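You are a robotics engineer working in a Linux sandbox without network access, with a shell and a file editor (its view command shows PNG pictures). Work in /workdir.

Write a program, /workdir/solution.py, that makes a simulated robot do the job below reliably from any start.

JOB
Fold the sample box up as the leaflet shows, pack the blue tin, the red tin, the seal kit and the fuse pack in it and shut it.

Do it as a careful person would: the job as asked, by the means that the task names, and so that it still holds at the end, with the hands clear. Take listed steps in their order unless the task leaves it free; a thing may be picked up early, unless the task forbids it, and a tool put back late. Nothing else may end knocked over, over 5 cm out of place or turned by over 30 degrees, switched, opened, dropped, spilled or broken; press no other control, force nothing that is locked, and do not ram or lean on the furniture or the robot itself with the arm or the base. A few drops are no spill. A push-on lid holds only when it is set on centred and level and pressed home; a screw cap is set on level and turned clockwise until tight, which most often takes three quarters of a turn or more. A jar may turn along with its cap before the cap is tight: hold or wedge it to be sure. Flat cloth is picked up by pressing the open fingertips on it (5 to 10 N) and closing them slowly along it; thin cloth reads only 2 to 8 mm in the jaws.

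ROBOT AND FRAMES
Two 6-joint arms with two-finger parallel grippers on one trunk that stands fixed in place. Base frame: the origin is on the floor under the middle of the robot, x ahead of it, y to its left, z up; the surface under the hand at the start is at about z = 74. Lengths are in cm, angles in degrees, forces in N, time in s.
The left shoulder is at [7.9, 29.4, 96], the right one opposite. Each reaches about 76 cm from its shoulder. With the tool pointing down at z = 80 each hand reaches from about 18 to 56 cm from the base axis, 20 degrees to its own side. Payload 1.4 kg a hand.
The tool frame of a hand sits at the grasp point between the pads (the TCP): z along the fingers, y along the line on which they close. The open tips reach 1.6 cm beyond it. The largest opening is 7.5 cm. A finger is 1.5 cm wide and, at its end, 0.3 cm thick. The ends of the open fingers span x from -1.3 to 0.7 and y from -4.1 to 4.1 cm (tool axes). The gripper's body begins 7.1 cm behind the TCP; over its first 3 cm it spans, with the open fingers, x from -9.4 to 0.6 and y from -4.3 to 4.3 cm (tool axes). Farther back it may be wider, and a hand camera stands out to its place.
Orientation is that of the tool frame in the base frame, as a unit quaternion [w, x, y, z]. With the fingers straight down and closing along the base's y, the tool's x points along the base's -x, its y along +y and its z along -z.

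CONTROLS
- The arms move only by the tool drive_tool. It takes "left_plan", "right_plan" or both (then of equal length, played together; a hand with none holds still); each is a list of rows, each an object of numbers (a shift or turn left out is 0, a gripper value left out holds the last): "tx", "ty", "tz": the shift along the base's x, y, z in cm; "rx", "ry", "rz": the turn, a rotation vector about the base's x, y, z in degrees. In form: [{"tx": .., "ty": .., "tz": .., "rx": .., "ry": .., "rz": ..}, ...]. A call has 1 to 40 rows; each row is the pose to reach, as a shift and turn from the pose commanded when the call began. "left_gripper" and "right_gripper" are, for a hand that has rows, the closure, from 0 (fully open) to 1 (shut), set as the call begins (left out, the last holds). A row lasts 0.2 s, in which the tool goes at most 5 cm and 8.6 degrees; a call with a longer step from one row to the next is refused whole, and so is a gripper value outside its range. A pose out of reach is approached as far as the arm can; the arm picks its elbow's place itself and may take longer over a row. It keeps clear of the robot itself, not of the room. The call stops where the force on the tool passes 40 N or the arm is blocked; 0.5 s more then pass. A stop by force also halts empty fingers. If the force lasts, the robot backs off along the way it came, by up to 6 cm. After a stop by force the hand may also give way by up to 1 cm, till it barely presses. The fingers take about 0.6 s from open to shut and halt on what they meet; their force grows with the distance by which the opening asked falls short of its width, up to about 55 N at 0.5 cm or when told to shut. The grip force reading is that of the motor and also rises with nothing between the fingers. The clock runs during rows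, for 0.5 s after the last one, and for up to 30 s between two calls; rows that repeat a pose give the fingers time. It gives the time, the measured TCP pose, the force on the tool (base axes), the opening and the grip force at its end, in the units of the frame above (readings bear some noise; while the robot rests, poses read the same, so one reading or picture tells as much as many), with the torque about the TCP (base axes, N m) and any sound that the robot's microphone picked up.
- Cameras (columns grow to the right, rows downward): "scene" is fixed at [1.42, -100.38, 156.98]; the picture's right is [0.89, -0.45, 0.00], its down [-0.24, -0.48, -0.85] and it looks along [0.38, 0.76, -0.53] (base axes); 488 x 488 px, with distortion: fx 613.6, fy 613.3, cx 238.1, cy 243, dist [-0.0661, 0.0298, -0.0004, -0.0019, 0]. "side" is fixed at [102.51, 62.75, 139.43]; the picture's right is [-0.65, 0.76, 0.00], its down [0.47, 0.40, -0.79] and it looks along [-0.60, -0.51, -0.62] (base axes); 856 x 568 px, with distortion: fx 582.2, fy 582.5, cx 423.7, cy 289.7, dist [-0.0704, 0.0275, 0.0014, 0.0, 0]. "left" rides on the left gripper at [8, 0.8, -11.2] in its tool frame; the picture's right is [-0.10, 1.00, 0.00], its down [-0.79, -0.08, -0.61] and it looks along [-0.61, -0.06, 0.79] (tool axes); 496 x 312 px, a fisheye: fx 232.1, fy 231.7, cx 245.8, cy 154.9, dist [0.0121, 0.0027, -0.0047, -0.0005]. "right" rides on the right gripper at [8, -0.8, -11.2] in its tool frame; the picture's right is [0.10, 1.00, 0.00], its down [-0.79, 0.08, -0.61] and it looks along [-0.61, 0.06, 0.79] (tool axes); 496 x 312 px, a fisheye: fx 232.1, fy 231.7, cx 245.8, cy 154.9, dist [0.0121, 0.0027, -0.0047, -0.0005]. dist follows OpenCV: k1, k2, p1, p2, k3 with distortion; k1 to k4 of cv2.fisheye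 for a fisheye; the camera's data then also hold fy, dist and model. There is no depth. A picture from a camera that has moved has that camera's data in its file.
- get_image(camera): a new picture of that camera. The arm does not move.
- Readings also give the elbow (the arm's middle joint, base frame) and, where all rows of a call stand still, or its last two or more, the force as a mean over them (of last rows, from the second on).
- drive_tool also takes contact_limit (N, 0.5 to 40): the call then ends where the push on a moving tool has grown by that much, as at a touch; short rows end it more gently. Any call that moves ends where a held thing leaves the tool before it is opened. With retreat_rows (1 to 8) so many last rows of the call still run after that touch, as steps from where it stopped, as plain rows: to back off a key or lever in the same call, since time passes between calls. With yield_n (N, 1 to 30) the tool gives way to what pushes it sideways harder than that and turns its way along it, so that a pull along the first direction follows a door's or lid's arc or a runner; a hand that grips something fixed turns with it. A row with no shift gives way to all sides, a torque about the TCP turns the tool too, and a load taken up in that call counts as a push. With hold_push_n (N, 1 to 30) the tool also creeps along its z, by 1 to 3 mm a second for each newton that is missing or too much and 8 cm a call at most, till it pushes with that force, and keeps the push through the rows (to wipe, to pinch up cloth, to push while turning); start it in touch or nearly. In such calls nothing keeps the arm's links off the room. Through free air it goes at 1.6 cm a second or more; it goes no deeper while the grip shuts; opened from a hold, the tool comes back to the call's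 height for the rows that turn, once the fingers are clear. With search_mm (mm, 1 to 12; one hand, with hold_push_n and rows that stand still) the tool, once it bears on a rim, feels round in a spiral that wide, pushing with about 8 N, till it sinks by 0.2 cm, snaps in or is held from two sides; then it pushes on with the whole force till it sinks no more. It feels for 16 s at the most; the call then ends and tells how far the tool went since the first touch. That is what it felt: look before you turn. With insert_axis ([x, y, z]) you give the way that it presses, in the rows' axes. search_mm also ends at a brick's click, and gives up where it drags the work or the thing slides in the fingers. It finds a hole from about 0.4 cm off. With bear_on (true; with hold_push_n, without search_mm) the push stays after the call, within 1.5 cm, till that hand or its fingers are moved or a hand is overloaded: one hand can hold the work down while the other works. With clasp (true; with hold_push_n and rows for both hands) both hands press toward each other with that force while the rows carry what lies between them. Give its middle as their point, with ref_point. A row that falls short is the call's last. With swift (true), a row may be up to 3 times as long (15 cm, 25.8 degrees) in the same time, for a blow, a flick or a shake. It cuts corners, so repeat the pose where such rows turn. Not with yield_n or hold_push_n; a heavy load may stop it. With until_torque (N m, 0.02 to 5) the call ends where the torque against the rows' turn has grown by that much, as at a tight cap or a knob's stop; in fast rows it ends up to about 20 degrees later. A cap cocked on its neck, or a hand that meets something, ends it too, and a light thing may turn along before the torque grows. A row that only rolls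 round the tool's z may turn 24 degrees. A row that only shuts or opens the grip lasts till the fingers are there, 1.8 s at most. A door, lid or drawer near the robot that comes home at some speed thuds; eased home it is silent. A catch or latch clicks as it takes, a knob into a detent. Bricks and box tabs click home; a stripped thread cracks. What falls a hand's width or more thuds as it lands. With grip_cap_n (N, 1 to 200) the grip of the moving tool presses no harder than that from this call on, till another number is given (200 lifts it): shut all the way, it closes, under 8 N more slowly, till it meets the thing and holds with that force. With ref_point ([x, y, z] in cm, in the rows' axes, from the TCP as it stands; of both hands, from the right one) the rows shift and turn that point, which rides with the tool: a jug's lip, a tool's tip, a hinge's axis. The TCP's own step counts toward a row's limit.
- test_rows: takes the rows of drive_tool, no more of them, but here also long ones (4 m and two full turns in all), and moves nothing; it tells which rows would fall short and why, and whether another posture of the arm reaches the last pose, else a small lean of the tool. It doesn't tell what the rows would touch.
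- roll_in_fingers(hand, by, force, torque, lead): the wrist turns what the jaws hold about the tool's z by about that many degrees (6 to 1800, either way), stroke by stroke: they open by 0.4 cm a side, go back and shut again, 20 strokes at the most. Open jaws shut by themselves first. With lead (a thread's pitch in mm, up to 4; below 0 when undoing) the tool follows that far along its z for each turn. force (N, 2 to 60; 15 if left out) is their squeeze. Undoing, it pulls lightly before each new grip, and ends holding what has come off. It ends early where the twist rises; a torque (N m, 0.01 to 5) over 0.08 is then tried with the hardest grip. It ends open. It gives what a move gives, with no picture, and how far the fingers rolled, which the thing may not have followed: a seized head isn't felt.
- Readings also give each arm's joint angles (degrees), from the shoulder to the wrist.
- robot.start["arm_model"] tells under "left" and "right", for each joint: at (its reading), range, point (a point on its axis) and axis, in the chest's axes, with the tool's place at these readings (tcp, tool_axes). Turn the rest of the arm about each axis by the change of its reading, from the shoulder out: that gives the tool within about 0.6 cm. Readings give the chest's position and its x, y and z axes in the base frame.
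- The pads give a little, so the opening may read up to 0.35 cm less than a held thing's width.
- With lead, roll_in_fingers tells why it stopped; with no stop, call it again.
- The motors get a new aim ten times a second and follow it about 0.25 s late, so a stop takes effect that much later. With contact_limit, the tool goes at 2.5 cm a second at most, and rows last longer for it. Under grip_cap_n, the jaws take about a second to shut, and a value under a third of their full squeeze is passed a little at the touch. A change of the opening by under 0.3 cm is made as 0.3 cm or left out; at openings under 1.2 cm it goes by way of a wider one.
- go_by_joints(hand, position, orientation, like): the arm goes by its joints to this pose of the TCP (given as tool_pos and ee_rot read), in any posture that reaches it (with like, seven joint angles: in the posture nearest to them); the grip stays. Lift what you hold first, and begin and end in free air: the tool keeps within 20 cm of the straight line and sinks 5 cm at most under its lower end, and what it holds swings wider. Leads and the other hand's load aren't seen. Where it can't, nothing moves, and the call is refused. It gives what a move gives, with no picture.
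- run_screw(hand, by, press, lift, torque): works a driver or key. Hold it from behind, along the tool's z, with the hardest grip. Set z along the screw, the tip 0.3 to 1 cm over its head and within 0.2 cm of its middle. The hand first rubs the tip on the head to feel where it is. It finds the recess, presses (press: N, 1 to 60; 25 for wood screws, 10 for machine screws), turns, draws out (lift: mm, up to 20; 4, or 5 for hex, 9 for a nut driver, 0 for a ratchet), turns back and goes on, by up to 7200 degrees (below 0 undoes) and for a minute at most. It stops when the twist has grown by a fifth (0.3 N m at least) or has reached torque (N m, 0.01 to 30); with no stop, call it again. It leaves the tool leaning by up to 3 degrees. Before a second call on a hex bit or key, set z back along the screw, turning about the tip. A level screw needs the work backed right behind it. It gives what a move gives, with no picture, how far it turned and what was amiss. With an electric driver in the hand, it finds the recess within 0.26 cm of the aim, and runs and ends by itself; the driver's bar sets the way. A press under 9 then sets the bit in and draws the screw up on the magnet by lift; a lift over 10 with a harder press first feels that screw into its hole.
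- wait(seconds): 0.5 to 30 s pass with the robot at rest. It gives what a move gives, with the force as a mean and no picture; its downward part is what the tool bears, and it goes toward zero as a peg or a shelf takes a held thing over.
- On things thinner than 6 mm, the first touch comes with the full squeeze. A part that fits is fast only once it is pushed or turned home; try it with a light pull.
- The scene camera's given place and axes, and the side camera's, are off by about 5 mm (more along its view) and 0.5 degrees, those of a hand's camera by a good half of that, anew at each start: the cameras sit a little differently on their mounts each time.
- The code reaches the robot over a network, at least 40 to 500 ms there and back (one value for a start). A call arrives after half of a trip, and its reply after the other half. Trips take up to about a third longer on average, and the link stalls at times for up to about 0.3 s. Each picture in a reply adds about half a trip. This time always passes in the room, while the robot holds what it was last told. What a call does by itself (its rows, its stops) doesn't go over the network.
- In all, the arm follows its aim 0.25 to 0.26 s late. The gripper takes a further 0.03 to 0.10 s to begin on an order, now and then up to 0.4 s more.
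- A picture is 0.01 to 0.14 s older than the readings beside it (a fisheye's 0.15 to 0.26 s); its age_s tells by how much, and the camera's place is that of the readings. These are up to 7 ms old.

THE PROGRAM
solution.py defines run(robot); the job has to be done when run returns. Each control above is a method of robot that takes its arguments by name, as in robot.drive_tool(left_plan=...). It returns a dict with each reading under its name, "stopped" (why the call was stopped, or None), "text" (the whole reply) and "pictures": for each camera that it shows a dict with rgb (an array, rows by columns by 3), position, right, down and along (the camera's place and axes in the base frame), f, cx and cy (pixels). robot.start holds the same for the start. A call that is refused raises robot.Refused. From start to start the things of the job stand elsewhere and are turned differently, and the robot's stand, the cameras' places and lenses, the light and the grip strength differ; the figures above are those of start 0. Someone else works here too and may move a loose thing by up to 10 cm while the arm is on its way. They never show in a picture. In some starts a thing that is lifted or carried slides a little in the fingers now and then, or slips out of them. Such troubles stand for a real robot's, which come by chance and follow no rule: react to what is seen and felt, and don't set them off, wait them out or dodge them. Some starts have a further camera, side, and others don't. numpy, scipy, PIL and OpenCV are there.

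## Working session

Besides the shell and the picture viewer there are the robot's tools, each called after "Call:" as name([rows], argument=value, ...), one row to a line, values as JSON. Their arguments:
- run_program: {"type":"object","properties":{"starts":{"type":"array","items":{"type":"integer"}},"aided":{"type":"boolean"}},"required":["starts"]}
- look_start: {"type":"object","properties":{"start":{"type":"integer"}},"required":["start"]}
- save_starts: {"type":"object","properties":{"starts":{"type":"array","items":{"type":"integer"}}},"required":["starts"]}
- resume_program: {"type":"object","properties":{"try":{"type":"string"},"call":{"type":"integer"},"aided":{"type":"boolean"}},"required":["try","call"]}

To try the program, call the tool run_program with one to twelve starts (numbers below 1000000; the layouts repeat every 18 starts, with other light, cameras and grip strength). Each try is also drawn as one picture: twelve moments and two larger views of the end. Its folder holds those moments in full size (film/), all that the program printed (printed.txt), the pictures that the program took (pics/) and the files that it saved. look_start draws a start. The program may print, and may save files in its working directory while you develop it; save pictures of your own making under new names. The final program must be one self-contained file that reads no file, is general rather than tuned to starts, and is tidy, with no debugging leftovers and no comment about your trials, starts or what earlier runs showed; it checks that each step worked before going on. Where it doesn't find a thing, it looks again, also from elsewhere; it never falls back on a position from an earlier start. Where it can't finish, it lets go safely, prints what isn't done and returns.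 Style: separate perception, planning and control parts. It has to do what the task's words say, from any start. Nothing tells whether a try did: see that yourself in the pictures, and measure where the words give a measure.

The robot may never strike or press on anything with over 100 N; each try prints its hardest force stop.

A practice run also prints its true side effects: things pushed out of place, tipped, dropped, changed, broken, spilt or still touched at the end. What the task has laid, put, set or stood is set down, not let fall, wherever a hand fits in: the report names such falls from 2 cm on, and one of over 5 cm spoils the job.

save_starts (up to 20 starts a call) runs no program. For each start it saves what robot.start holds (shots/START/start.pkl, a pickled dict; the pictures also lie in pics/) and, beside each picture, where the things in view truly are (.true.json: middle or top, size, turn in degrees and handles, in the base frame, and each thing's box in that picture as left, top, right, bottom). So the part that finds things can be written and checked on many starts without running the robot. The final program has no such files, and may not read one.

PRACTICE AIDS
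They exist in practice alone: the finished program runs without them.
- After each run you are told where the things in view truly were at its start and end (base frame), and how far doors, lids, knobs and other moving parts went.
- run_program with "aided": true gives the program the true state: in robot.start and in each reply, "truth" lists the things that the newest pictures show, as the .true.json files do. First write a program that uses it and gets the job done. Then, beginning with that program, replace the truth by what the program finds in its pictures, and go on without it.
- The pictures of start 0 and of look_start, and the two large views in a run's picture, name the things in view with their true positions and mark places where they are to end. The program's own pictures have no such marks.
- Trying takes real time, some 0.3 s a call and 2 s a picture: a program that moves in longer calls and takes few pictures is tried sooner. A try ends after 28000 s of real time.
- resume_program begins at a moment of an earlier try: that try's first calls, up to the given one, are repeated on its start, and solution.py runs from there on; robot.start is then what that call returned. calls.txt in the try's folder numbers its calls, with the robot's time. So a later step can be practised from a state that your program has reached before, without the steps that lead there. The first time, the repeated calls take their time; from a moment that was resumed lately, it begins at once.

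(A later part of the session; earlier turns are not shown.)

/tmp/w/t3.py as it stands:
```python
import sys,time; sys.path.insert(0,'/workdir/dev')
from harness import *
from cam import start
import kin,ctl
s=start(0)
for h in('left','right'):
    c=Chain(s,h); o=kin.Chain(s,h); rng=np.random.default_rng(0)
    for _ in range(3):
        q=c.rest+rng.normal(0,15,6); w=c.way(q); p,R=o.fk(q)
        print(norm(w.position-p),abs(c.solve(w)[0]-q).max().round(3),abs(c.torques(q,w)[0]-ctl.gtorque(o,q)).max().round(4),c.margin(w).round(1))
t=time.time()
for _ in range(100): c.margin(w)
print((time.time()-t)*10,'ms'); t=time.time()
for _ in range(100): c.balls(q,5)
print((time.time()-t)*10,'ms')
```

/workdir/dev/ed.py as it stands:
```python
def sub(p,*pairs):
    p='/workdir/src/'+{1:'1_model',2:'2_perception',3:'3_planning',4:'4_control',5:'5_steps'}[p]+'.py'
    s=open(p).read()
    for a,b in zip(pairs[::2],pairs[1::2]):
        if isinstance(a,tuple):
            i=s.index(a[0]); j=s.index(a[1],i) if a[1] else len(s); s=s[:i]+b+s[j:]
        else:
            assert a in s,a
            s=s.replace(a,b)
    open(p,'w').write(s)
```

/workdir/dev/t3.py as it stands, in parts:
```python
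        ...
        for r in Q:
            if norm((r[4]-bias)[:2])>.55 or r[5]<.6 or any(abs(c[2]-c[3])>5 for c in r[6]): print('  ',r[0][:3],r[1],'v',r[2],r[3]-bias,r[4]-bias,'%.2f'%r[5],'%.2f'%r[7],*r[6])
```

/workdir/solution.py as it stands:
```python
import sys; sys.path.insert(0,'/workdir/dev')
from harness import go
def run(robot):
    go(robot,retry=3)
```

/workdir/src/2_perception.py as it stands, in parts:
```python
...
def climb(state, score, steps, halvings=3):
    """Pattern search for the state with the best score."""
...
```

```bash
cd /workdir; cat > dev/c.sh <<'E'
# compact log: c.sh run from_pattern to_pattern [max lines]
sed -n "/${2:-.}/,/${3:-zzzz}/p" /workdir/runs/$1*/log.txt | grep -v "^   press\|^   squeeze" | sed -E 's/ +/ /g; s/\[ /[/g; s/\. / /g; s/\.\]/]/g; s/stopped in row [0-9]+ //; s/; the commanded pose is now the measured one//; s/ \(the readings are from after the stop\)//; s/ \([0-9]+s cpu[0-9]+\)//; s/rot \[[^]]*\] //' | cut -c1-150 | head -${4:-60}
E
sh dev/c.sh 082_start0 "ck3" FAIL 44; sh dev/c.sh 082_start8 "ck3" FAIL 40
```

```text
== ck3 n75 t98 make room (46.0,0.4,6) 
 look 80 v1 s0.87 e(0.4,0.2,1) at(46.0,0.4,6)
 look 107 v3 s0.86 e(0.4,0.2,-0) at(39.0,-3.8,0) ns 1/0
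 rock 26 fold 1.1 tip [-11.2 -5.8 1.9] dz 2.66 err 0.5 F [5 1 -25] gap 6.10 (39.0,-3.8,0) ns 39
 look 118 v3 s0.84 e(0.3,0.3,0) at(39.0,-3.8,0) ns 19/18
 rock 36 fold 1.0 tip [-12.1 -5.8 2.2] dz 2.84 err 2.2 F [7 -0 -25] gap 4.36 (39.7,-3.7,1) ns 60
 look 131 v3 s0.83 e(0.1,0.3,0) at(39.8,-3.7,1) ns 29/32
 rock 36 fold 1.1 tip [-8.9 -5.9 1.2] dz 0.77 err 1.2 F [4 1 -24] gap 1.23 (39.7,-3.7,1) ns 137
 look 144 v3 s0.90 e(0.1,0.4,0) at(39.8,-3.7,1) ns 77/79
 rock 36 fold 2.0 tip [-6.7 -5.8 1.6] dz 1.36 err 1.5 F [-4 -1 -23] gap 2.13 (39.7,-3.7,1) ns 149
 look 157 v3 s0.73 e(0.1,0.3,0) at(39.8,-3.7,1) ns 69/90
 rock 36 fold 1.9 tip [-6.5 -6 1.3] dz 1.14 err 1.1 F [-1 -0 -23] gap 1.85 (39.8,-3.7,1) ns 158
 look 170 v3 s0.75 e(0.0,0.4,0) at(39.8,-3.7,1) ns 71/94
 TEXT 176 253.4 ['(right hand): the held thing left the tool']
PRINT 176 raise the near side: a move was cut short ((right hand): the held thing left the tool) (39.9,-3.7,1) ns 133 nfe -39 nbe -39
 look 186 v3 s0.74 e(0.6,0.7,-0) at(41.7,-4.7,4) ns 74/94
 look 191 v1 s0.81 e(0.5,0.2,-0) at(41.7,-4.7,4)
 look 245 v3 s0.69 e(0.2,0.2,1) at(39.9,-3.8,3) ns 66/94
 rock 36 fold 1.9 tip [-5.3 -5.6 1.1] dz 1.15 err 0.9 F [1 1 -34] gap 2.06 (39.9,-3.8,3) ns 162
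 look 258 v3 s0.69 e(0.1,0.2,1) at(40.0,-3.8,3) ns 49/96
 TEXT 259 368.9 ['(right hand): the force on the tool passed its limit at 40 N']
PRINT 259 raise the near side: a move was cut short ((right hand): the force on the tool passed its limit at 40 N) (40.0,-3.8,3) ns 96 nfe -44 nbe -44
 look 269 v3 s0.73 e(0.5,0.5,1) at(40.0,-3.8,3) ns 68/96
 look 287 v3 s0.71 e(0.2,0.3,0) at(39.3,-3.8,1) ns 69/96
 rock 36 fold 1.9 tip [-6.3 -5.8 1.3] dz 1.16 err 0.9 F [9 2 -24] gap 1.92 (39.2,-3.8,1) ns 159
 look 300 v3 s0.72 e(-0.0,0.4,1) at(39.2,-3.8,1) ns 70/96
 rock 36 fold 2.0 tip [-6.1 -5.7 1.3] dz 1.22 err 0.7 F [1 -2 -24] gap 2.02 (39.2,-3.8,1) ns 158
 look 313 v3 s0.72 e(-0.0,0.3,1) at(39.2,-3.8,1) ns 39/96
 rock 36 fold 1.3 tip [-8 -6 1.1] dz 0.88 err 0.9 F [3 0 -24] gap 1.48 (39.2,-3.8,1) ns 152
 look 326 v3 s0.69 e(0.0,0.3,1) at(39.2,-3.8,1) ns 41/96
 rock 36 fold 1.3 tip [-7.9 -5.8 1.1] dz 0.81 err 0.9 F [4 1 -24] gap 1.33 (39.1,-3.8,1) ns 154
 look 339 v3 s0.70 e(0.1,0.3,1) at(39.1,-3.8,1) ns 56/96
 rock 36 fold 1.6 tip [-7.2 -5.9 1.3] dz 1.15 err 0.9 F [4 1 -25] gap 1.91 (39.1,-3.8,1) ns 153
 look 352 v3 s0.71 e(0.0,0.2,1) at(39.1,-3.8,1) ns 41/96
 rock 36 fold 1.3 tip [-7.9 -5.7 1.1] dz 0.88 err 0.8 F [6 2 -25] gap 1.47 (39.0,-3.8,1) ns 153
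 look 365 v3 s0.69 e(-0.0,0.2,1) at(39.0,-3.8,1) ns 57/96
 rock 36 fold 1.7 tip [-6.8 -5.7 1.2] dz 0.98 err 0.8 F [5 0 -25] gap 1.64 (39.0,-3.8,1) ns 159
 look 379 v3 s0.71 e(0.0,0.3,1) at(39.0,-3.8,1) ns 71/96
 rock 36 fold 2.0 tip [-6.1 -5.8 1.3] dz 1.20 err 0.9 F [5 1 -24] gap 1.98 (39.0,-3.8,1) ns 159
 look 392 v3 s0.70 e(0.1,0.2,1) at(39.0,-3.8,1) ns 42/96
 rock 36 fold 1.3 tip [-8 -5.9 1.1] dz 0.86 err 0.9 F [2 1 -24] gap 1.43 (39.0,-3.8,1) ns 153
 look 405 v3 s0.73 e(0.1,0.2,1) at(39.0,-3.8,1) ns 41/96
 rock 36 fold 1.3 tip [-7.9 -5.8 1.1] dz 0.80 err 1.1 F [3 0 -24] gap 1.32 (38.7,-3.8,1) ns 153
PRINT 414 raise the near side: the near side does not stay up (38.7,-3.8,1) ns 96 nfe -44 nbe -44
== ck3 n77 t132 make room (36.0,-8.8,-2) 
 look 97 v3 s0.91 e(-0.2,0.3,0) at(39.5,-4.4,0) ns -0/0
 rock 26 fold 1.1 tip [-10.9 -5.7 1.9] dz 2.72 err 1.0 F [6 1 -25] gap 5.91 (39.2,-4.4,0) ns 38
 look 108 v3 s0.84 e(-0.3,0.4,1) at(39.2,-4.4,0) ns 13/18
 rock 36 fold 1.0 tip [-10.4 -5.8 2.3] dz 3.13 err 1.1 F [7 2 -25] gap 5.18 (38.9,-4.5,0) ns 70
 look 119 v3 s0.88 e(-0.5,0.4,1) at(38.9,-4.5,0) ns 36/38
 TEXT 125 230.5 ['(right hand): the held thing left the tool']
PRINT 125 raise the near side: a move was cut short ((right hand): the held thing left the tool) (38.6,-4.9,-1) ns 111 nfe -1 nbe -1
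 look 135 v3 s0.78 e(-0.4,0.4,1) at(40.5,-4.7,1) ns 68/71
 look 154 v3 s0.81 e(-0.2,0.3,1) at(40.1,-4.0,1) ns 71/71
 rock 36 fold 2.0 tip [-3.4 -4.7 1 ] dz 0.90 err 1.8 F [-2 1 -32] gap 1.75 (40.1,-4.0,1) ns 60
 look 167 v3 s0.78 e(-0.3,0.4,1) at(39.7,-4.1,1) ns 55/55
 rock 36 fold 1.6 tip [-5.1 -5.2 0.9] dz 0.70 err 1.2 F [5 2 -33] gap 1.32 (39.8,-4.1,0) ns 27
 look 180 v3 s0.65 e(-0.3,0.4,1) at(39.8,-4.2,1) ns 45/26
 TEXT 181 330.1 ['(right hand): the force on the tool passed its limit at 40 N']
PRINT 181 raise the near side: a move was cut short ((right hand): the force on the tool passed its limit at 40 N) (39.9,-4.1,1) front 1 fbe 1 ns 2 nf
 look 191 v3 s0.82 e(-0.4,0.4,1) at(39.8,-4.1,1) ns 19/24
 look 199 v3 s0.88 e(-0.3,0.3,1) at(39.8,-4.1,1) ns 22/24
 TEXT 206 379.8 ['(right hand): the held thing left the tool']
PRINT 206 raise the near side: a move was cut short ((right hand): the held thing left the tool) (39.5,-4.5,-1) fbe 1 ns 119 nfe -1 nbe -1 nw 1
FAIL 3 raise the near side n 213 Trouble('gave up') (41.6,-4.3,0) fbe 1 ns 67 nfe -1 nbe -1 nw 1
```

```bash
cd /workdir; grep -A2 "look 154\|look 167" runs/082_start8/log.txt | cut -c1-150; sh dev/c.sh 082_start4 "ck4" ck5 70 | cut -c1-120; python3 dev/lk.py 082_start0 157; cp /tmp/w/a.png /tmp/w/b.png
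```

```text
 look 154 v3 s0.81 e(-0.2,0.3,1) at(40.1,-4.0,1) ns 71/71
   press tip [-5.6 -4.4  0.5] dz -1.02 rot [ 1.6 -5.9  1.5] err 2.6 F [  3.   5. -37.] gap 7.46 (40.1,-4.0,1) x 40
   rock 36 fold 2.0 tip [-3.4 -4.7  1. ] dz 0.90 rot [ 2.4 -5.1  0.7] err 1.8 F [ -2.   1. -32.] gap 1.75 (40.1,-4.0,1) ns 60
 look 167 v3 s0.78 e(-0.3,0.4,1) at(39.7,-4.1,1) ns 55/55
   press tip [-7.4 -5.   0.1] dz -0.84 rot [ 0.7 -4.3  2.2] err 1.8 F [  3.   1. -38.] gap 7.46 (39.7,-4.1,0,t5) x 40
   rock 36 fold 1.6 tip [-5.1 -5.2  0.9] dz 0.70 rot [ 1.5 -3.8  0.5] err 1.2 F [  5.   2. -33.] gap 1.32 (39.8,-4.1,0) ns 27
== ck4 n167 t254 raise the near side (39.7,4.2,-180) ns 90 nfe -28 nbe -28
 look 186 v3 s0.71 e(0.1,0.1,0) at(36.5,3.9,-177) fs -1/0
 rock 16 fold 1.4 tip [10.7 -5.1 1.4] dz 1.73 err 0.6 F [-6 -1 -24] gap 6.24 (37.0,3.9,-178) fs 24 ns 90
 look 198 v3 s0.63 e(0.2,0.2,-1) at(36.8,3.9,-178) fs 8/8
 rock 26 fold 1.1 tip [10.4 -4.8 1.9] dz 2.54 err 0.9 F [-4 1 -25] gap 5.78 (37.2,4.0,-178) fs 44 ns 90
 look 210 v4 s0.61 e(0.1,0.4,-1) at(37.0,4.0,-178) fs 21/22
 TEXT 216 341.8 ['(left hand): the arm was blocked (hand on something outside)']
PRINT 216 raise the far side: a move was cut short ((left hand): the arm was blocked (hand on something outside)) (37.4,
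 look 226 v3 s0.73 e(0.0,-0.0,-0) at(36.9,3.7,-177) fs 27/29
 look 246 v3 s0.61 e(0.2,0.5,-1) at(36.6,4.1,-176) fs 31/29
 rock 32 fold 1.2 tip [9.8 -4.3 1 ] dz 0.83 err 2.2 F [-7 4 -24] gap 1.44 (36.4,4.0,-175) fs 14 ns 90
 look 261 v4 s0.49 e(-0.5,0.2,0) at(35.1,3.6,-173) fs 42/15
 rock 36 fold 1.3 tip [9.2 -4.3 1 ] dz 0.99 err 1.6 F [-6 2 -26] gap 1.63 (35.1,3.6,-173) fs 13 ns 90
 look 274 v4 s0.48 e(-0.4,0.2,-0) at(34.1,3.3,-172) fs 41/13
 rock 36 fold 1.3 tip [9.2 -4.4 1 ] dz 0.88 err 1.6 F [-7 2 -26] gap 1.46 (34.1,3.3,-172) fs 13 ns 90
 look 287 v4 s0.46 e(-0.4,0.4,0) at(33.0,2.9,-170) fs 39/13
 rock 36 fold 1.3 tip [9.4 -4.4 1.1] dz 0.70 err 1.8 F [-6 2 -26] gap 1.13 (33.0,2.9,-170) fs 12 ns 90
 look 302 v1 s0.70 e(-0.0,0.1,-1) at(32.0,2.5,-169)
 look 328 v4 s0.49 e(-0.4,0.3,-0) at(35.5,3.8,-174) fs 46/12
 rock 36 fold 1.4 tip [6.8 -4.6 0.7] dz 0.78 err 0.9 F [2 3 -32] gap 1.39 (35.6,3.7,-174) fs 12 ns 90
 look 342 v4 s0.48 e(-0.2,0.3,-0) at(35.4,3.7,-173) fs 36/12
 rock 36 fold 1.2 tip [9.4 -4.4 1.1] dz 0.95 err 2.0 F [-6 3 -25] gap 1.51 (35.4,3.6,-173) fs 12 ns 90
 look 357 v4 s0.55 e(0.1,0.3,0) at(34.4,3.3,-171) fs 13/12
 rock 36 fold 1.0 tip [10.4 -4.6 2.1] dz 2.96 err 1.1 F [-5 2 -27] gap 4.99 (34.4,3.3,-171) fs 56 ns 90
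 look 368 v3 s0.61 e(0.1,0.3,-1) at(33.8,3.1,-171) fs 25/25
 rock 36 fold 1.1 tip [10.5 -5 1.9] dz 2.53 err 2.1 F [-7 3 -26] gap 4.03 (33.8,3.0,-170) fs 69 ns 90
 look 382 v4 s0.59 e(0.0,0.2,-1) at(32.8,2.4,-169) fs 39/37
 rock 36 fold 1.3 tip [7.5 -4.9 0.9] dz 0.76 err 1.0 F [-5 3 -28] gap 1.25 (33.4,2.6,-169) fs 136 ns 90
 look 411 v3 s0.63 e(-0.0,0.4,0) at(35.0,3.5,-172) fs 77/75
== ck5 n411 t658 raise the far side (35.0,3.5,-172) fs 75 ffe -1 fbe -1 fw 1 ns 90 nfe -28 nbe -28
```

View /tmp/w/b.png

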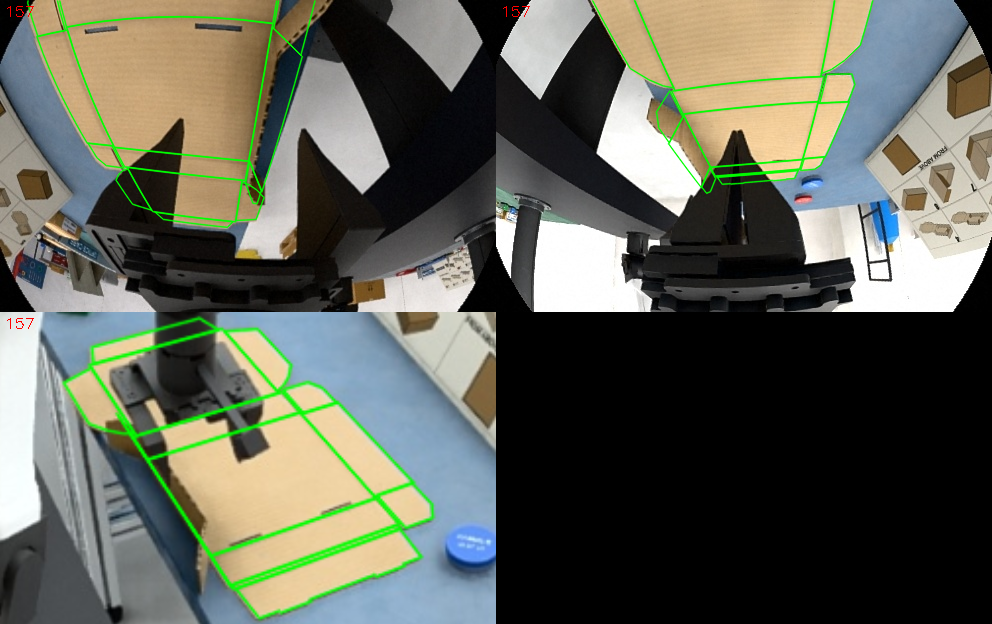

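```bash
cd /workdir; cat > /tmp/e.py <<'E'
import sys; sys.path.insert(0,'/workdir/dev')
from ed import sub
sub(2,"        self.lit = (self.value > 0.4) | self.card\n","        bare = self.table | (self.value > 0.15) & (self.warmth < 0.08)\n        self.lit = (self.value > 0.4) | self.card | bare\n",
"0.7 * self.table","0.7 * bare",
('''    for name in CREASES:
        if spread''','''    return climb(found, score, steps, 2)'''),'''    for name in 2 * [name for name in CREASES if spread.get(name, 0) > 8]:
        angles = box[name] + np.arange(-2.5 * spread[name], 2.5 * spread[name], 5)
        least = -60 if 'ear' in name.split() else -3
        found = max([found] + [found.but({name: a}) for a in angles if least < a < 130], key=score)
''')
E
python3 /tmp/e.py; sed -i "s/    f=fit_box(b0,views,.*/    ex={f'{c[:-5]} {e} ear':18 for c in cr if c.endswith('side') and b0[c]>60 for e in ENDS}; f=fit_box(b0,views,{'x':1.5,'y':1.5,'yaw':3,**{c:35 if c.endswith('side') and b0[c]>60 else k.get('doubt',12) for c in cr},**ex}); cr=[*cr,*ex]/; s/Pool(4)/Pool(2)/; s/r\[5\]<.6 or any(abs(c\[2\]-c\[3\])>5/r[5]<.45 or any(abs(c[2]-c[3])>(9 if c[0][-1]=='e' else 5)/" dev/t3.py; time python3 dev/t3.py 075 081 082 | cut -c1-170
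```

```text
start0 old rms [0.25, 0.11, 0.41] crease 39.0; start0 new rms [0.13, 0.11, 0.41] crease 3.0; support 0.76 36
   082 269 v 3 [0.  0.2 0. ] [0.1 0.3 0. ] 0.70 0.16 ('ns', 68, 77, 96)
start2 old rms [0.19, 0.19, 0.24] crease 10.6; start2 new rms [0.13, 0.21, 0.23] crease 3.0; support 0.7 33
   082 276 v 2 [-0.5  0.4 -0.3] [-0.1  0.6  0.1] 0.74 0.16
   082 356 v 3 [ 0.1 -0.1 -0.1] [ 0.1  0.2 -0.1] 0.77 0.19 ('front', 51, 52, 52) ('top', 73, 31, 26) ('inner', 89, 69, 75)
   082 389 v 3 [ 0.2  0.5 -0.1] [ 0.1  0.5 -0.1] 0.74 0.20 ('front', 42, 40, 40) ('top', 9, 21, 29) ('inner', 54, 44, 34)
start4 old rms [0.21, 0.16, 0.32] crease 11.6; start4 new rms [0.28, 0.16, 0.36] crease 12.2; support 0.65 43
   082 130 v 3 [0.  0.1 0.1] [-0.   0.1  0. ] 0.78 0.18 ('ns', 16, 10, 17)
   082 141 v 3 [-0.1  0.2 -0.1] [-0.2  0.2 -0.1] 0.77 0.19 ('ns', 33, 29, 35)
   082 261 v 4 [-0.6  0.   0.2] [-0.3  0.1  0.3] 0.45 0.27 ('fs', 42, 36, 15) ('ffe', 0, 0, 1) ('fbe', 0, 2, 0)
   082 274 v 4 [-0.5  0.  -0.1] [-0.4  0.  -0.2] 0.45 0.26 ('fs', 41, 40, 13) ('ffe', 0, -3, 1) ('fbe', 0, -4, 0)
   082 287 v 4 [-0.5  0.2  0.4] [-0.5  0.2  0.5] 0.43 0.27 ('fs', 39, 38, 13) ('ffe', 0, -1, 1) ('fbe', 0, -1, 0)
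   082 328 v 4 [-0.5  0.2 -0.2] [-0.2  0.  -0.2] 0.45 0.25 ('fs', 46, 36, 12) ('ffe', 0, -4, 1) ('fbe', 0, -14, 0)
   082 342 v 4 [-0.3  0.1 -0.1] [-0.3  0.1 -0. ] 0.44 0.23 ('fs', 36, 38, 12) ('ffe', 0, -2, 1) ('fbe', 0, 3, 0)
   082 357 v 4 [0.  0.2 0.3] [-1.4 -0.   0.9] 0.35 0.27 ('fs', 13, 63, 12) ('ffe', 0, -3, 1) ('fbe', 0, -9, 0)
start6 old rms [0.24, 0.34, 0.36] crease 9.4; start6 new rms [0.17, 0.25, 0.3] crease 9.2; support 0.67 32
   075 315 v 1 [0.  1.1 0. ] [-0.   0.8  0. ] 0.67 0.42
   081 392 v 3 [ 0.   0.6 -0.8] [ 0.   0.1 -0.9] 0.55 0.21 ('back', 34, 33, 35) ('nw', -2, 7, 0)
   081 426 v 3 [-0.  -0.2  0.6] [-0.  -0.1  0.5] 0.73 0.16 ('back', 30, 29, 35) ('flap', 56, 56, 57)
   081 528 v 3 [ 0.3  0.8 -0.5] [ 0.3  0.7 -0.2] 0.62 0.18 ('back', 37, 37, 90) ('lid', 34, 34, 31)
   081 552 v 3 [-0.   0.2 -0.2] [-0.1  0.1 -0. ] 0.70 0.16 ('back', 85, 85, 88) ('lid', 100, 101, 95)
start8 old rms [0.09, 0.11, 0.33] crease 5.4; start8 new rms [0.09, 0.11, 0.34] crease 5.5; support 0.74 13
   082 108 v 3 [0.  0.1 0.2] [0.1 0.1 0.3] 0.79 0.18 ('ns', 13, 12, 18)
   082 180 v 3 [-0.1  0.1  0.4] [-0.   0.1  0.5] 0.62 0.16 ('ns', 45, 37, 26) ('nfe', 0, -10, 0) ('nbe', 0, -8, 0)
   082 199 v 3 [-0. -0. -0.] [ 0.  -0.1  0.1] 0.79 0.18 ('ns', 22, 16, 24)
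real	0m31.224s
user	0m59.510s
sys	0m1.089s
```

```bash
cd /workdir && wc -l src/* && cat src/1_model.py && cat dev/s.sh dev/harness.py
```

```text
  237 src/1_model.py
  384 src/2_perception.py
  393 src/3_planning.py
  196 src/4_control.py
  712 src/5_steps.py
 1922 total
"""Fold the sample box as its leaflet shows, pack the four things in it and shut it.

Parts: geometry and models, perception, planning, control, and the steps of the job.
Lengths are in cm, angles in degrees, forces in N and torques in N m.
"""
import copy
from collections import namedtuple

import cv2
import numpy as np
from scipy.optimize import least_squares
from scipy.spatial import cKDTree
from scipy.spatial.transform import Rotation


class Trouble(Exception):
    """A step cannot be finished."""


# =============================================================================
# Geometry
# =============================================================================

TABLE = 74.0
X, Y, Z = np.eye(3)
NONE = np.zeros(3)


def vec(*parts):
    return np.array(parts, float)


def norm(a):
    return np.linalg.norm(a, axis=-1)


def unit(a):
    return np.asarray(a, float) / (norm(a)[..., None] + 1e-12)


def sin(degrees):
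    return np.sin(np.radians(degrees))


def cos(degrees):
    return np.cos(np.radians(degrees))


def atan(y, x):
    return np.degrees(np.arctan2(y, x))


def wrap(degrees):
    return (degrees + 180) % 360 - 180


def turn(vector):
    """Rotation matrix of a rotation vector."""
    return cv2.Rodrigues(np.radians(np.asarray(vector, float)))[0]


def turn_of(matrix):
    """Rotation vector of a rotation matrix."""
    return np.degrees(Rotation.from_matrix(matrix).as_rotvec())


def lean(degrees, toward):
    """The direction that points down, leaning toward a level direction."""
    return unit(toward) * sin(degrees) - Z * cos(degrees)


def along_outline(outline, step):
    """Points along a closed outline, at most step apart, with the outline's direction at each."""
    points, directions = [], []
    for a, b in zip(outline, np.roll(outline, -1, 0)):
        count = int(np.ceil(norm(b - a) / step))
        points += [a + (b - a) * i / count for i in range(count)]
        directions += [unit(b - a)] * count
    return np.array(points), np.array(directions)


# =============================================================================
# Models of the box and of the things that go in it
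# =============================================================================
# Box axes: the origin lies on the table under the middle of the base, U points away from
# the robot and V toward the lid. The blank is symmetric, so one whose lid lies to the right
# is the mirror image of one whose lid lies to the left.

U, V = X, Y
CARD = 0.3
HALF_WIDTH, HALF_DEPTH, WALL = 9.65, 9.15, 4.92
EAR_CREASE, WING_CREASE, LID = 8.82, 9.2, 17.29
FRONT_RIDGE = -8.85
SIDES = {'far': 1, 'near': -1}
ENDS = {'front': -1, 'back': 1}

Panel = namedtuple('Panel', 'parent crease outward outline')


def _panels():
    def panel(parent, crease, outward, outline):
        return Panel(parent, vec(*crease, CARD / 2), outward, np.array([(u, v, CARD / 2) for u, v in outline]))

    def middle(parent, outward, v, half):
        return panel(parent, (0, v), outward, half + [(-u, w) for u, w in half[::-1]])

    panels = {
        'base': middle(None, V, 0, [(9.65, -9.15), (9.65, 9.15)]),
        'front': middle('base', -V, -9.15, [(9.65, -14.07), (9.65, -9.15)]),
        'top': middle('front', -V, -14.07, [(9.4, -14.74), (9.4, -14.07)]),
        'inner': middle('top', -V, -14.74, [(3.6, -19.55), (3.65, -19.85), (6.9, -19.85), (6.95, -19.55),
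                                            (9.05, -19.55), (9.35, -14.74)]),
        'back': middle('base', V, 9.15, [(9.65, 9.15), (9.65, 14.07)]),
        'lid': middle('back', V, 14.07, [(9.2, 14.07), (9.2, 31.36)]),
        'flap': middle('lid', V, 31.36, [(8.65, 31.36), (7.55, 35.35)])}
    for side, sign in SIDES.items():
        for name, parent, (u0, v0), outward, outline in (
                ('side', 'base', (9.65, 0), U * sign, [(9.65, -8.82), (14.58, -8.82), (14.58, 8.82), (9.65, 8.82)]),
                ('front ear', side + ' side', (0, -8.82), -V,
                 [(9.95, -14.9), (13.3, -14.9), (14.4, -12.9), (14.4, -8.82), (9.95, -8.82)]),
                ('back ear', side + ' side', (0, 8.82), V,
                 [(9.95, 8.82), (14.4, 8.82), (14.4, 12.5), (13.4, 14.45), (9.95, 14.45)]),
                ('wing', 'lid', (9.2, 0), U * sign,
                 [(9.2, 14.6), (10.4, 15.25), (11.8, 16.7), (13.3, 19.05), (13.3, 29.0), (9.2, 30.6)])):
            panels[f'{side} {name}'] = panel(parent, (u0 * sign, v0), outward, [(u * sign, v) for u, v in outline])
    return panels


PANELS = _panels()
CREASES = list(PANELS)[1:]


def _surface(outline):
    grid = np.mgrid[-14:15:2, -19:36:2].reshape(2, -1).T
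    inside = [(u, v, CARD / 2) for u, v in grid.tolist() if cv2.pointPolygonTest(np.float32(outline[:, :2]), (u, v), False) > 0]
    return np.vstack([along_outline(outline, 1.5)[0], np.reshape(inside, (-1, 3))])


class Box(dict):
    """Place of the box (x, y, yaw), its tilt about the foot of the front wall and the angle of each crease."""

    RIMS = [along_outline(panel.outline, 2.5)[0] for panel in PANELS.values()]
    SURFACES = [_surface(panel.outline) for panel in PANELS.values()]

    @classmethod
    def flat(cls, x, y, yaw):
        return cls(dict.fromkeys(CREASES, 0.0), x=x, y=y, yaw=wrap(yaw), tilt=0.0)

    def but(self, changes=(), **more):
        box = Box(self)
        box.update(changes, **more)
        return box

    @property
    def mirror(self):
        return 1 if abs(wrap(self['yaw'])) < 90 else -1

    def placed(self, x, y, yaw):
        """This box at a place that is given for a lid lying to the left."""
        yaw = yaw if self.mirror > 0 else 180 - yaw
        return self.but(x=x, y=y * self.mirror, yaw=self['yaw'] + wrap(yaw - self['yaw']))

    def frame(self):
        """Axes and origin of the box in the base frame."""
        level = turn(Z * self['yaw']) * [self.mirror, 1, 1]
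        axes = level @ turn(U * self['tilt'])
        return axes, vec(self['x'], self['y'], TABLE) + (level - axes) @ (-V * (HALF_DEPTH + CARD / 2))

    def world(self, point):
        axes, origin = self.frame()
        return origin + np.asarray(point) @ axes.T

    def local(self, point):
        axes, origin = self.frame()
        return (point - origin) @ axes

    def panel_frames(self):
        """For each panel, the turn and the shift that take it from the flat blank to where it is."""
        frames = {'base': self.frame()}
        for name in CREASES:
            panel = PANELS[name]
            axes, origin = frames[panel.parent]
            out, c, s = panel.outward, cos(self[name]), sin(self[name])
            fold = np.eye(3) + (c - 1) * (np.outer(out, out) + np.outer(Z, Z)) + s * (np.outer(Z, out) - np.outer(out, Z))
            frames[name] = axes @ fold, origin + axes @ (panel.crease - fold @ panel.crease)
        return list(frames.values())

    def outlines(self):
        return [rim @ axes.T + origin for rim, (axes, origin) in zip(self.RIMS, self.panel_frames())]

    def surface(self):
        return np.vstack([points @ axes.T + origin for points, (axes, origin) in zip(self.SURFACES, self.panel_frames())])

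    def distance(self, other):
        """How far the base or the lid would have to move to lie as in the other box."""
        return max(norm(self.world(V * v) - other.world(V * v)) for v in (-12, 22))


Kind = namedtuple('Kind', 'length width round')
THING_HEIGHT = 1.8
THINGS = {'blue tin': Kind(5.5, 5.5, True), 'red tin': Kind(5.5, 5.5, True),
          'seal kit': Kind(7.0, 4.6, False), 'fuse pack': Kind(6.2, 4.0, False)}


class Thing(dict):
    """Place of a tin or a pack: name, x, y, yaw of its length, and z of its foot."""

    def but(self, changes=(), **more):
        thing = Thing(self)
        thing.update(changes, **more)
        return thing

    @property
    def kind(self):
        return THINGS[self['name']]

    @property
    def foot(self):
        return vec(self['x'], self['y'], self['z'])

    @property
    def in_tray(self):
        return self['z'] > TABLE

    @property
    def radius(self):
        return (self.kind.length if self.kind.round else np.hypot(self.kind.length, self.kind.width)) / 2

    def corners(self):
        if self.kind.round:
            ring = [(cos(a), sin(a), 0) for a in range(0, 360, 20)]
        else:
            ring = [(1, 1, 0), (1, -1, 0), (-1, -1, 0), (-1, 1, 0)]
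        ring = np.array(ring) * vec(self.kind.length / 2, self.kind.width / 2, 0) @ turn(Z * self['yaw']).T
        return np.vstack([ring, ring + Z * THING_HEIGHT]) + self.foot


printf "import sys; sys.path.insert(0,'/workdir/dev')\nfrom harness import go\ndef run(robot):\n    go(robot,$1)\n" > /workdir/solution.py
import sys,glob,pickle,time,traceback,os,types
import numpy as np
job=types.ModuleType('job'); sys.modules['job']=job
SRC=''.join(open(p).read() for p in sorted(glob.glob('/workdir/src/*.py')))
open('job_src.py','w').write(SRC)
exec(compile(SRC,'job_src.py','exec'),job.__dict__)
from job import *
np.set_printoptions(precision=1,suppress=True,linewidth=200)
LOG=open('log.txt','a')
def log(*a): print(*a,file=LOG,flush=True)
NAMES={'front':'front wall','top':'wall top','inner':'inner wall','back':'back wall','lid':'lid','flap':'lid flap'}
class Spy:
    def __init__(s,r,n=0): s.r=r; s.start=r.start; s.n=n; s.truth={}; s.t=0; s.take(r.start); s.n=n; s.pics=0
    def take(s,r):
        s.n+=1; s.t=r.get('t',s.t)
        for t in r.get('truth',[]): s.truth[t['name']]=dict(t,n=s.n)
        return r
    def __getattr__(s,k):
        if k=='Refused': return s.r.Refused
        def f(**a):
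            r=s.take(getattr(s.r,k)(**a)); s.pics+=k=='get_image'
            if k in('drive_tool','wait'):
                extra=[l for l in r['text'].split('\n') if not l.startswith(('t:','left_','right_','chest','left joints','right joints','stops so'))]
                if extra: log('  TEXT',s.n,r['t'],[l.replace('hand out of reach, approached as far as the arm can','SHORT')[:170] for l in extra])
            if k=='test_rows' and('short' in r['text'] or VERB>2): log('  TEST',r['text'][:200].replace('\n',' '))
            return r
        return f
    def crease(s,c,mirror=1):
        if c not in NAMES:
            side,rest=c.split(' ',1); n=('right ' if (side=='far')==(mirror>0) else 'left ')+rest.replace('wing','lid wing')
        else: n=NAMES[c]
        t=s.truth.get('sample box '+n); return None if t is None else t['now']
VERB=1; SPY=None; PLACE=None
def tbox(place):
    b=SPY.truth['sample box']; box=Box.flat(*b['centre'][:2],b['yaw'])
    for c in CREASES: box[c]=SPY.crease(c,box.mirror) or 0.
    if b['tilt']>1:
        box['tilt']=b['tilt']; d=np.array(b['centre'])-box.world(Z*.15); box['x']+=d[0]; box['y']+=d[1]
    return box
def short(c): return ''.join(w[0] for w in c.split()) if ' ' in c else c
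def state(place,only=None):
    if not SPY.truth: return ''
    b=tbox(place); return f"({b['x']:.1f},{b['y']:.1f},{b['yaw']:.0f}"+(f",t{b['tilt']}" if b['tilt'] else '')+') '+' '.join(f'{short(c)} {b[c]:.0f}' for c in only or CREASES if abs(b.get(c,0))>.5)
def st(tag,arm=None,only=None):
    x=''
    if arm and SPY.truth:
        b=tbox(PLACE); F=-np.array(PLACE.rig.reply[arm.hand+'_ft_force'])@b.frame()[0]
        P=arm.pose(); x=f'tip {b.local(P.tip)} dz {P.axes[2,1]*arm.gap:.2f} rot {turn_of(P.axes@arm.way.axes.T)@b.frame()[0]} err {norm(arm.pose().position-arm.way.position):.1f} F {np.round(F)} gap {arm.gap:.2f}'
    log('  ',tag,x,state(PLACE,only))
job.st=st; job.log=log
_look=Workplace.look
def look(self,*arms,**k):
    before=self.box; n0=SPY.n; t0=time.time(); views=[]; ov=self.view
    self.view=lambda *a,**kk:(views.append(ov(*a,**kk)),views[-1])[1]
    try: fit=_look(self,*arms,**k)
    finally: del self.view
    b=self.box; cr=k.get('creases',())
    if SPY.truth:
        t=tbox(self); e=(t.world(NONE)-b.world(NONE))@t.frame()[0]
        if cr or norm(e-getattr(self,'e0',0))>.35 or fit.support<.6 or VERB>1: log(f" look {SPY.n} v{len(views)} s{fit.support:.2f} e({e[0]:.1f},{e[1]:.1f},{wrap(t['yaw']-b['yaw']):.0f}) at({t['x']:.1f},{t['y']:.1f},{t['yaw']:.0f})",*[f'{short(c)} {b[c]:.0f}/{t[c]:.0f}' for c in cr])
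        self.e0=e
    else:
        t=None
        if cr or fit.support<.6: log(f" look {SPY.n} v{len(views)} s{fit.support:.2f} at({b['x']:.1f},{b['y']:.1f},{b['yaw']:.0f})",*[f'{short(c)} {b[c]:.0f}' for c in cr])
    os.makedirs('looks',exist_ok=True)
    pickle.dump(dict(before=dict(before),after=dict(b),truth=t and dict(t),k=k,n=(n0,SPY.n),cams=[(v.position,v.axes,v.slack,v.raw) for v in views]),open(f'looks/{SPY.n}.pkl','wb'))
    return fit
Workplace.look=look
_vi=View.__init__
def vi(s,p,slack): _vi(s,p,slack); s.raw={k:(cv2.imencode('.jpg',v[...,::-1],[1,95])[1] if k=='rgb' else v) for k,v in p.items()}
View.__init__=vi
Rig.__getstate__=lambda s:{k:v for k,v in s.__dict__.items() if k!='robot'}
def wrapf(name,after):
    f=getattr(job,name)
    def g(*a,**k):
        r=f(*a,**k); after(r,*a,**k); return r
    setattr(job,name,g)
wrapf('fit_arms',lambda r,*a:log(' calib',r[0][:,0],r[0][:,1].round(2).tolist(),'misfit %.2f'%r[2],[len(s) for s in a[1]]))
def thing_err(n,t):
    x=SPY.truth.get(n)
    return f'{n} {t.foot[:2]}'+(f" e{np.array(x['centre'][:2])-t.foot[:2]} {0 if t.kind.round else wrap(2*(x['yaw']-t['yaw']))/2:.0f}" if x else '')
wrapf('look_closely',lambda r,p,arm,n:log(' close',r,n in p.things and thing_err(n,p.things[n])))
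wrapf('pick',lambda r,p,n,*a,**k:log(' pick',n,r and (r.arm.hand,round(r.heading),r.slant,r.arm.gap)))
wrapf('set_down',lambda r,p,a,foot,h:log(' set',*[thing_err(n,t) for n,t in p.things.items() if norm(t.foot-foot)<.1]))
def go(robot,src=None,first=0,last=99,verb=1,retry=False):
    """src: try folder holding the checkpoint made after step first-1"""
    global SPY,VERB,PLACE; VERB=verb
    if src:
        place,n,truth=pickle.load(open(f'/workdir/runs/{src}/ck{first}.pkl','rb')); SPY=Spy(robot,n); SPY.truth={**truth,**SPY.truth}; place.rig.robot=SPY
        pickle.dump((place,n,truth),open(f'ck{first}.pkl','wb'))
    else: SPY=Spy(robot); place=Workplace(SPY)
    PLACE=place
    job.print=lambda *a:(log('PRINT',SPY.n,*a,state(place)),print(*a))
    for i,step in enumerate(job.STEPS):
        name,fn,args=step[:3]
        if not first<=i<=last: continue
        t0=time.time(); c0=time.process_time()
        try:
            if not retry: fn(place,*args)
            elif not job.attempt(place,step,retry): raise Trouble('gave up')
        except Exception as e:
            log('FAIL',i,name,'n',SPY.n,repr(e),state(place)); log(''.join(traceback.format_tb(e.__traceback__)[-3:])[-700:] if not isinstance(e,Trouble) else [f'{f.name}:{f.lineno}' for f in traceback.extract_tb(e.__traceback__)[1:]])
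            for c in list(place.fixed)+['left','right']: SPY.get_image(camera=c)
            print('FAIL',name); return place
        pickle.dump((place,SPY.n,SPY.truth),open(f'ck{i+1}.pkl','wb'))
        log(f'== ck{i+1} n{SPY.n} t{SPY.t:.0f} ({time.time()-t0:.0f}s cpu{time.process_time()-c0:.0f}) {name}',state(place))
        if name=='find the things': log('  ',[thing_err(n,t) for n,t in place.things.items()],'edge',place.edge)
    return place
```

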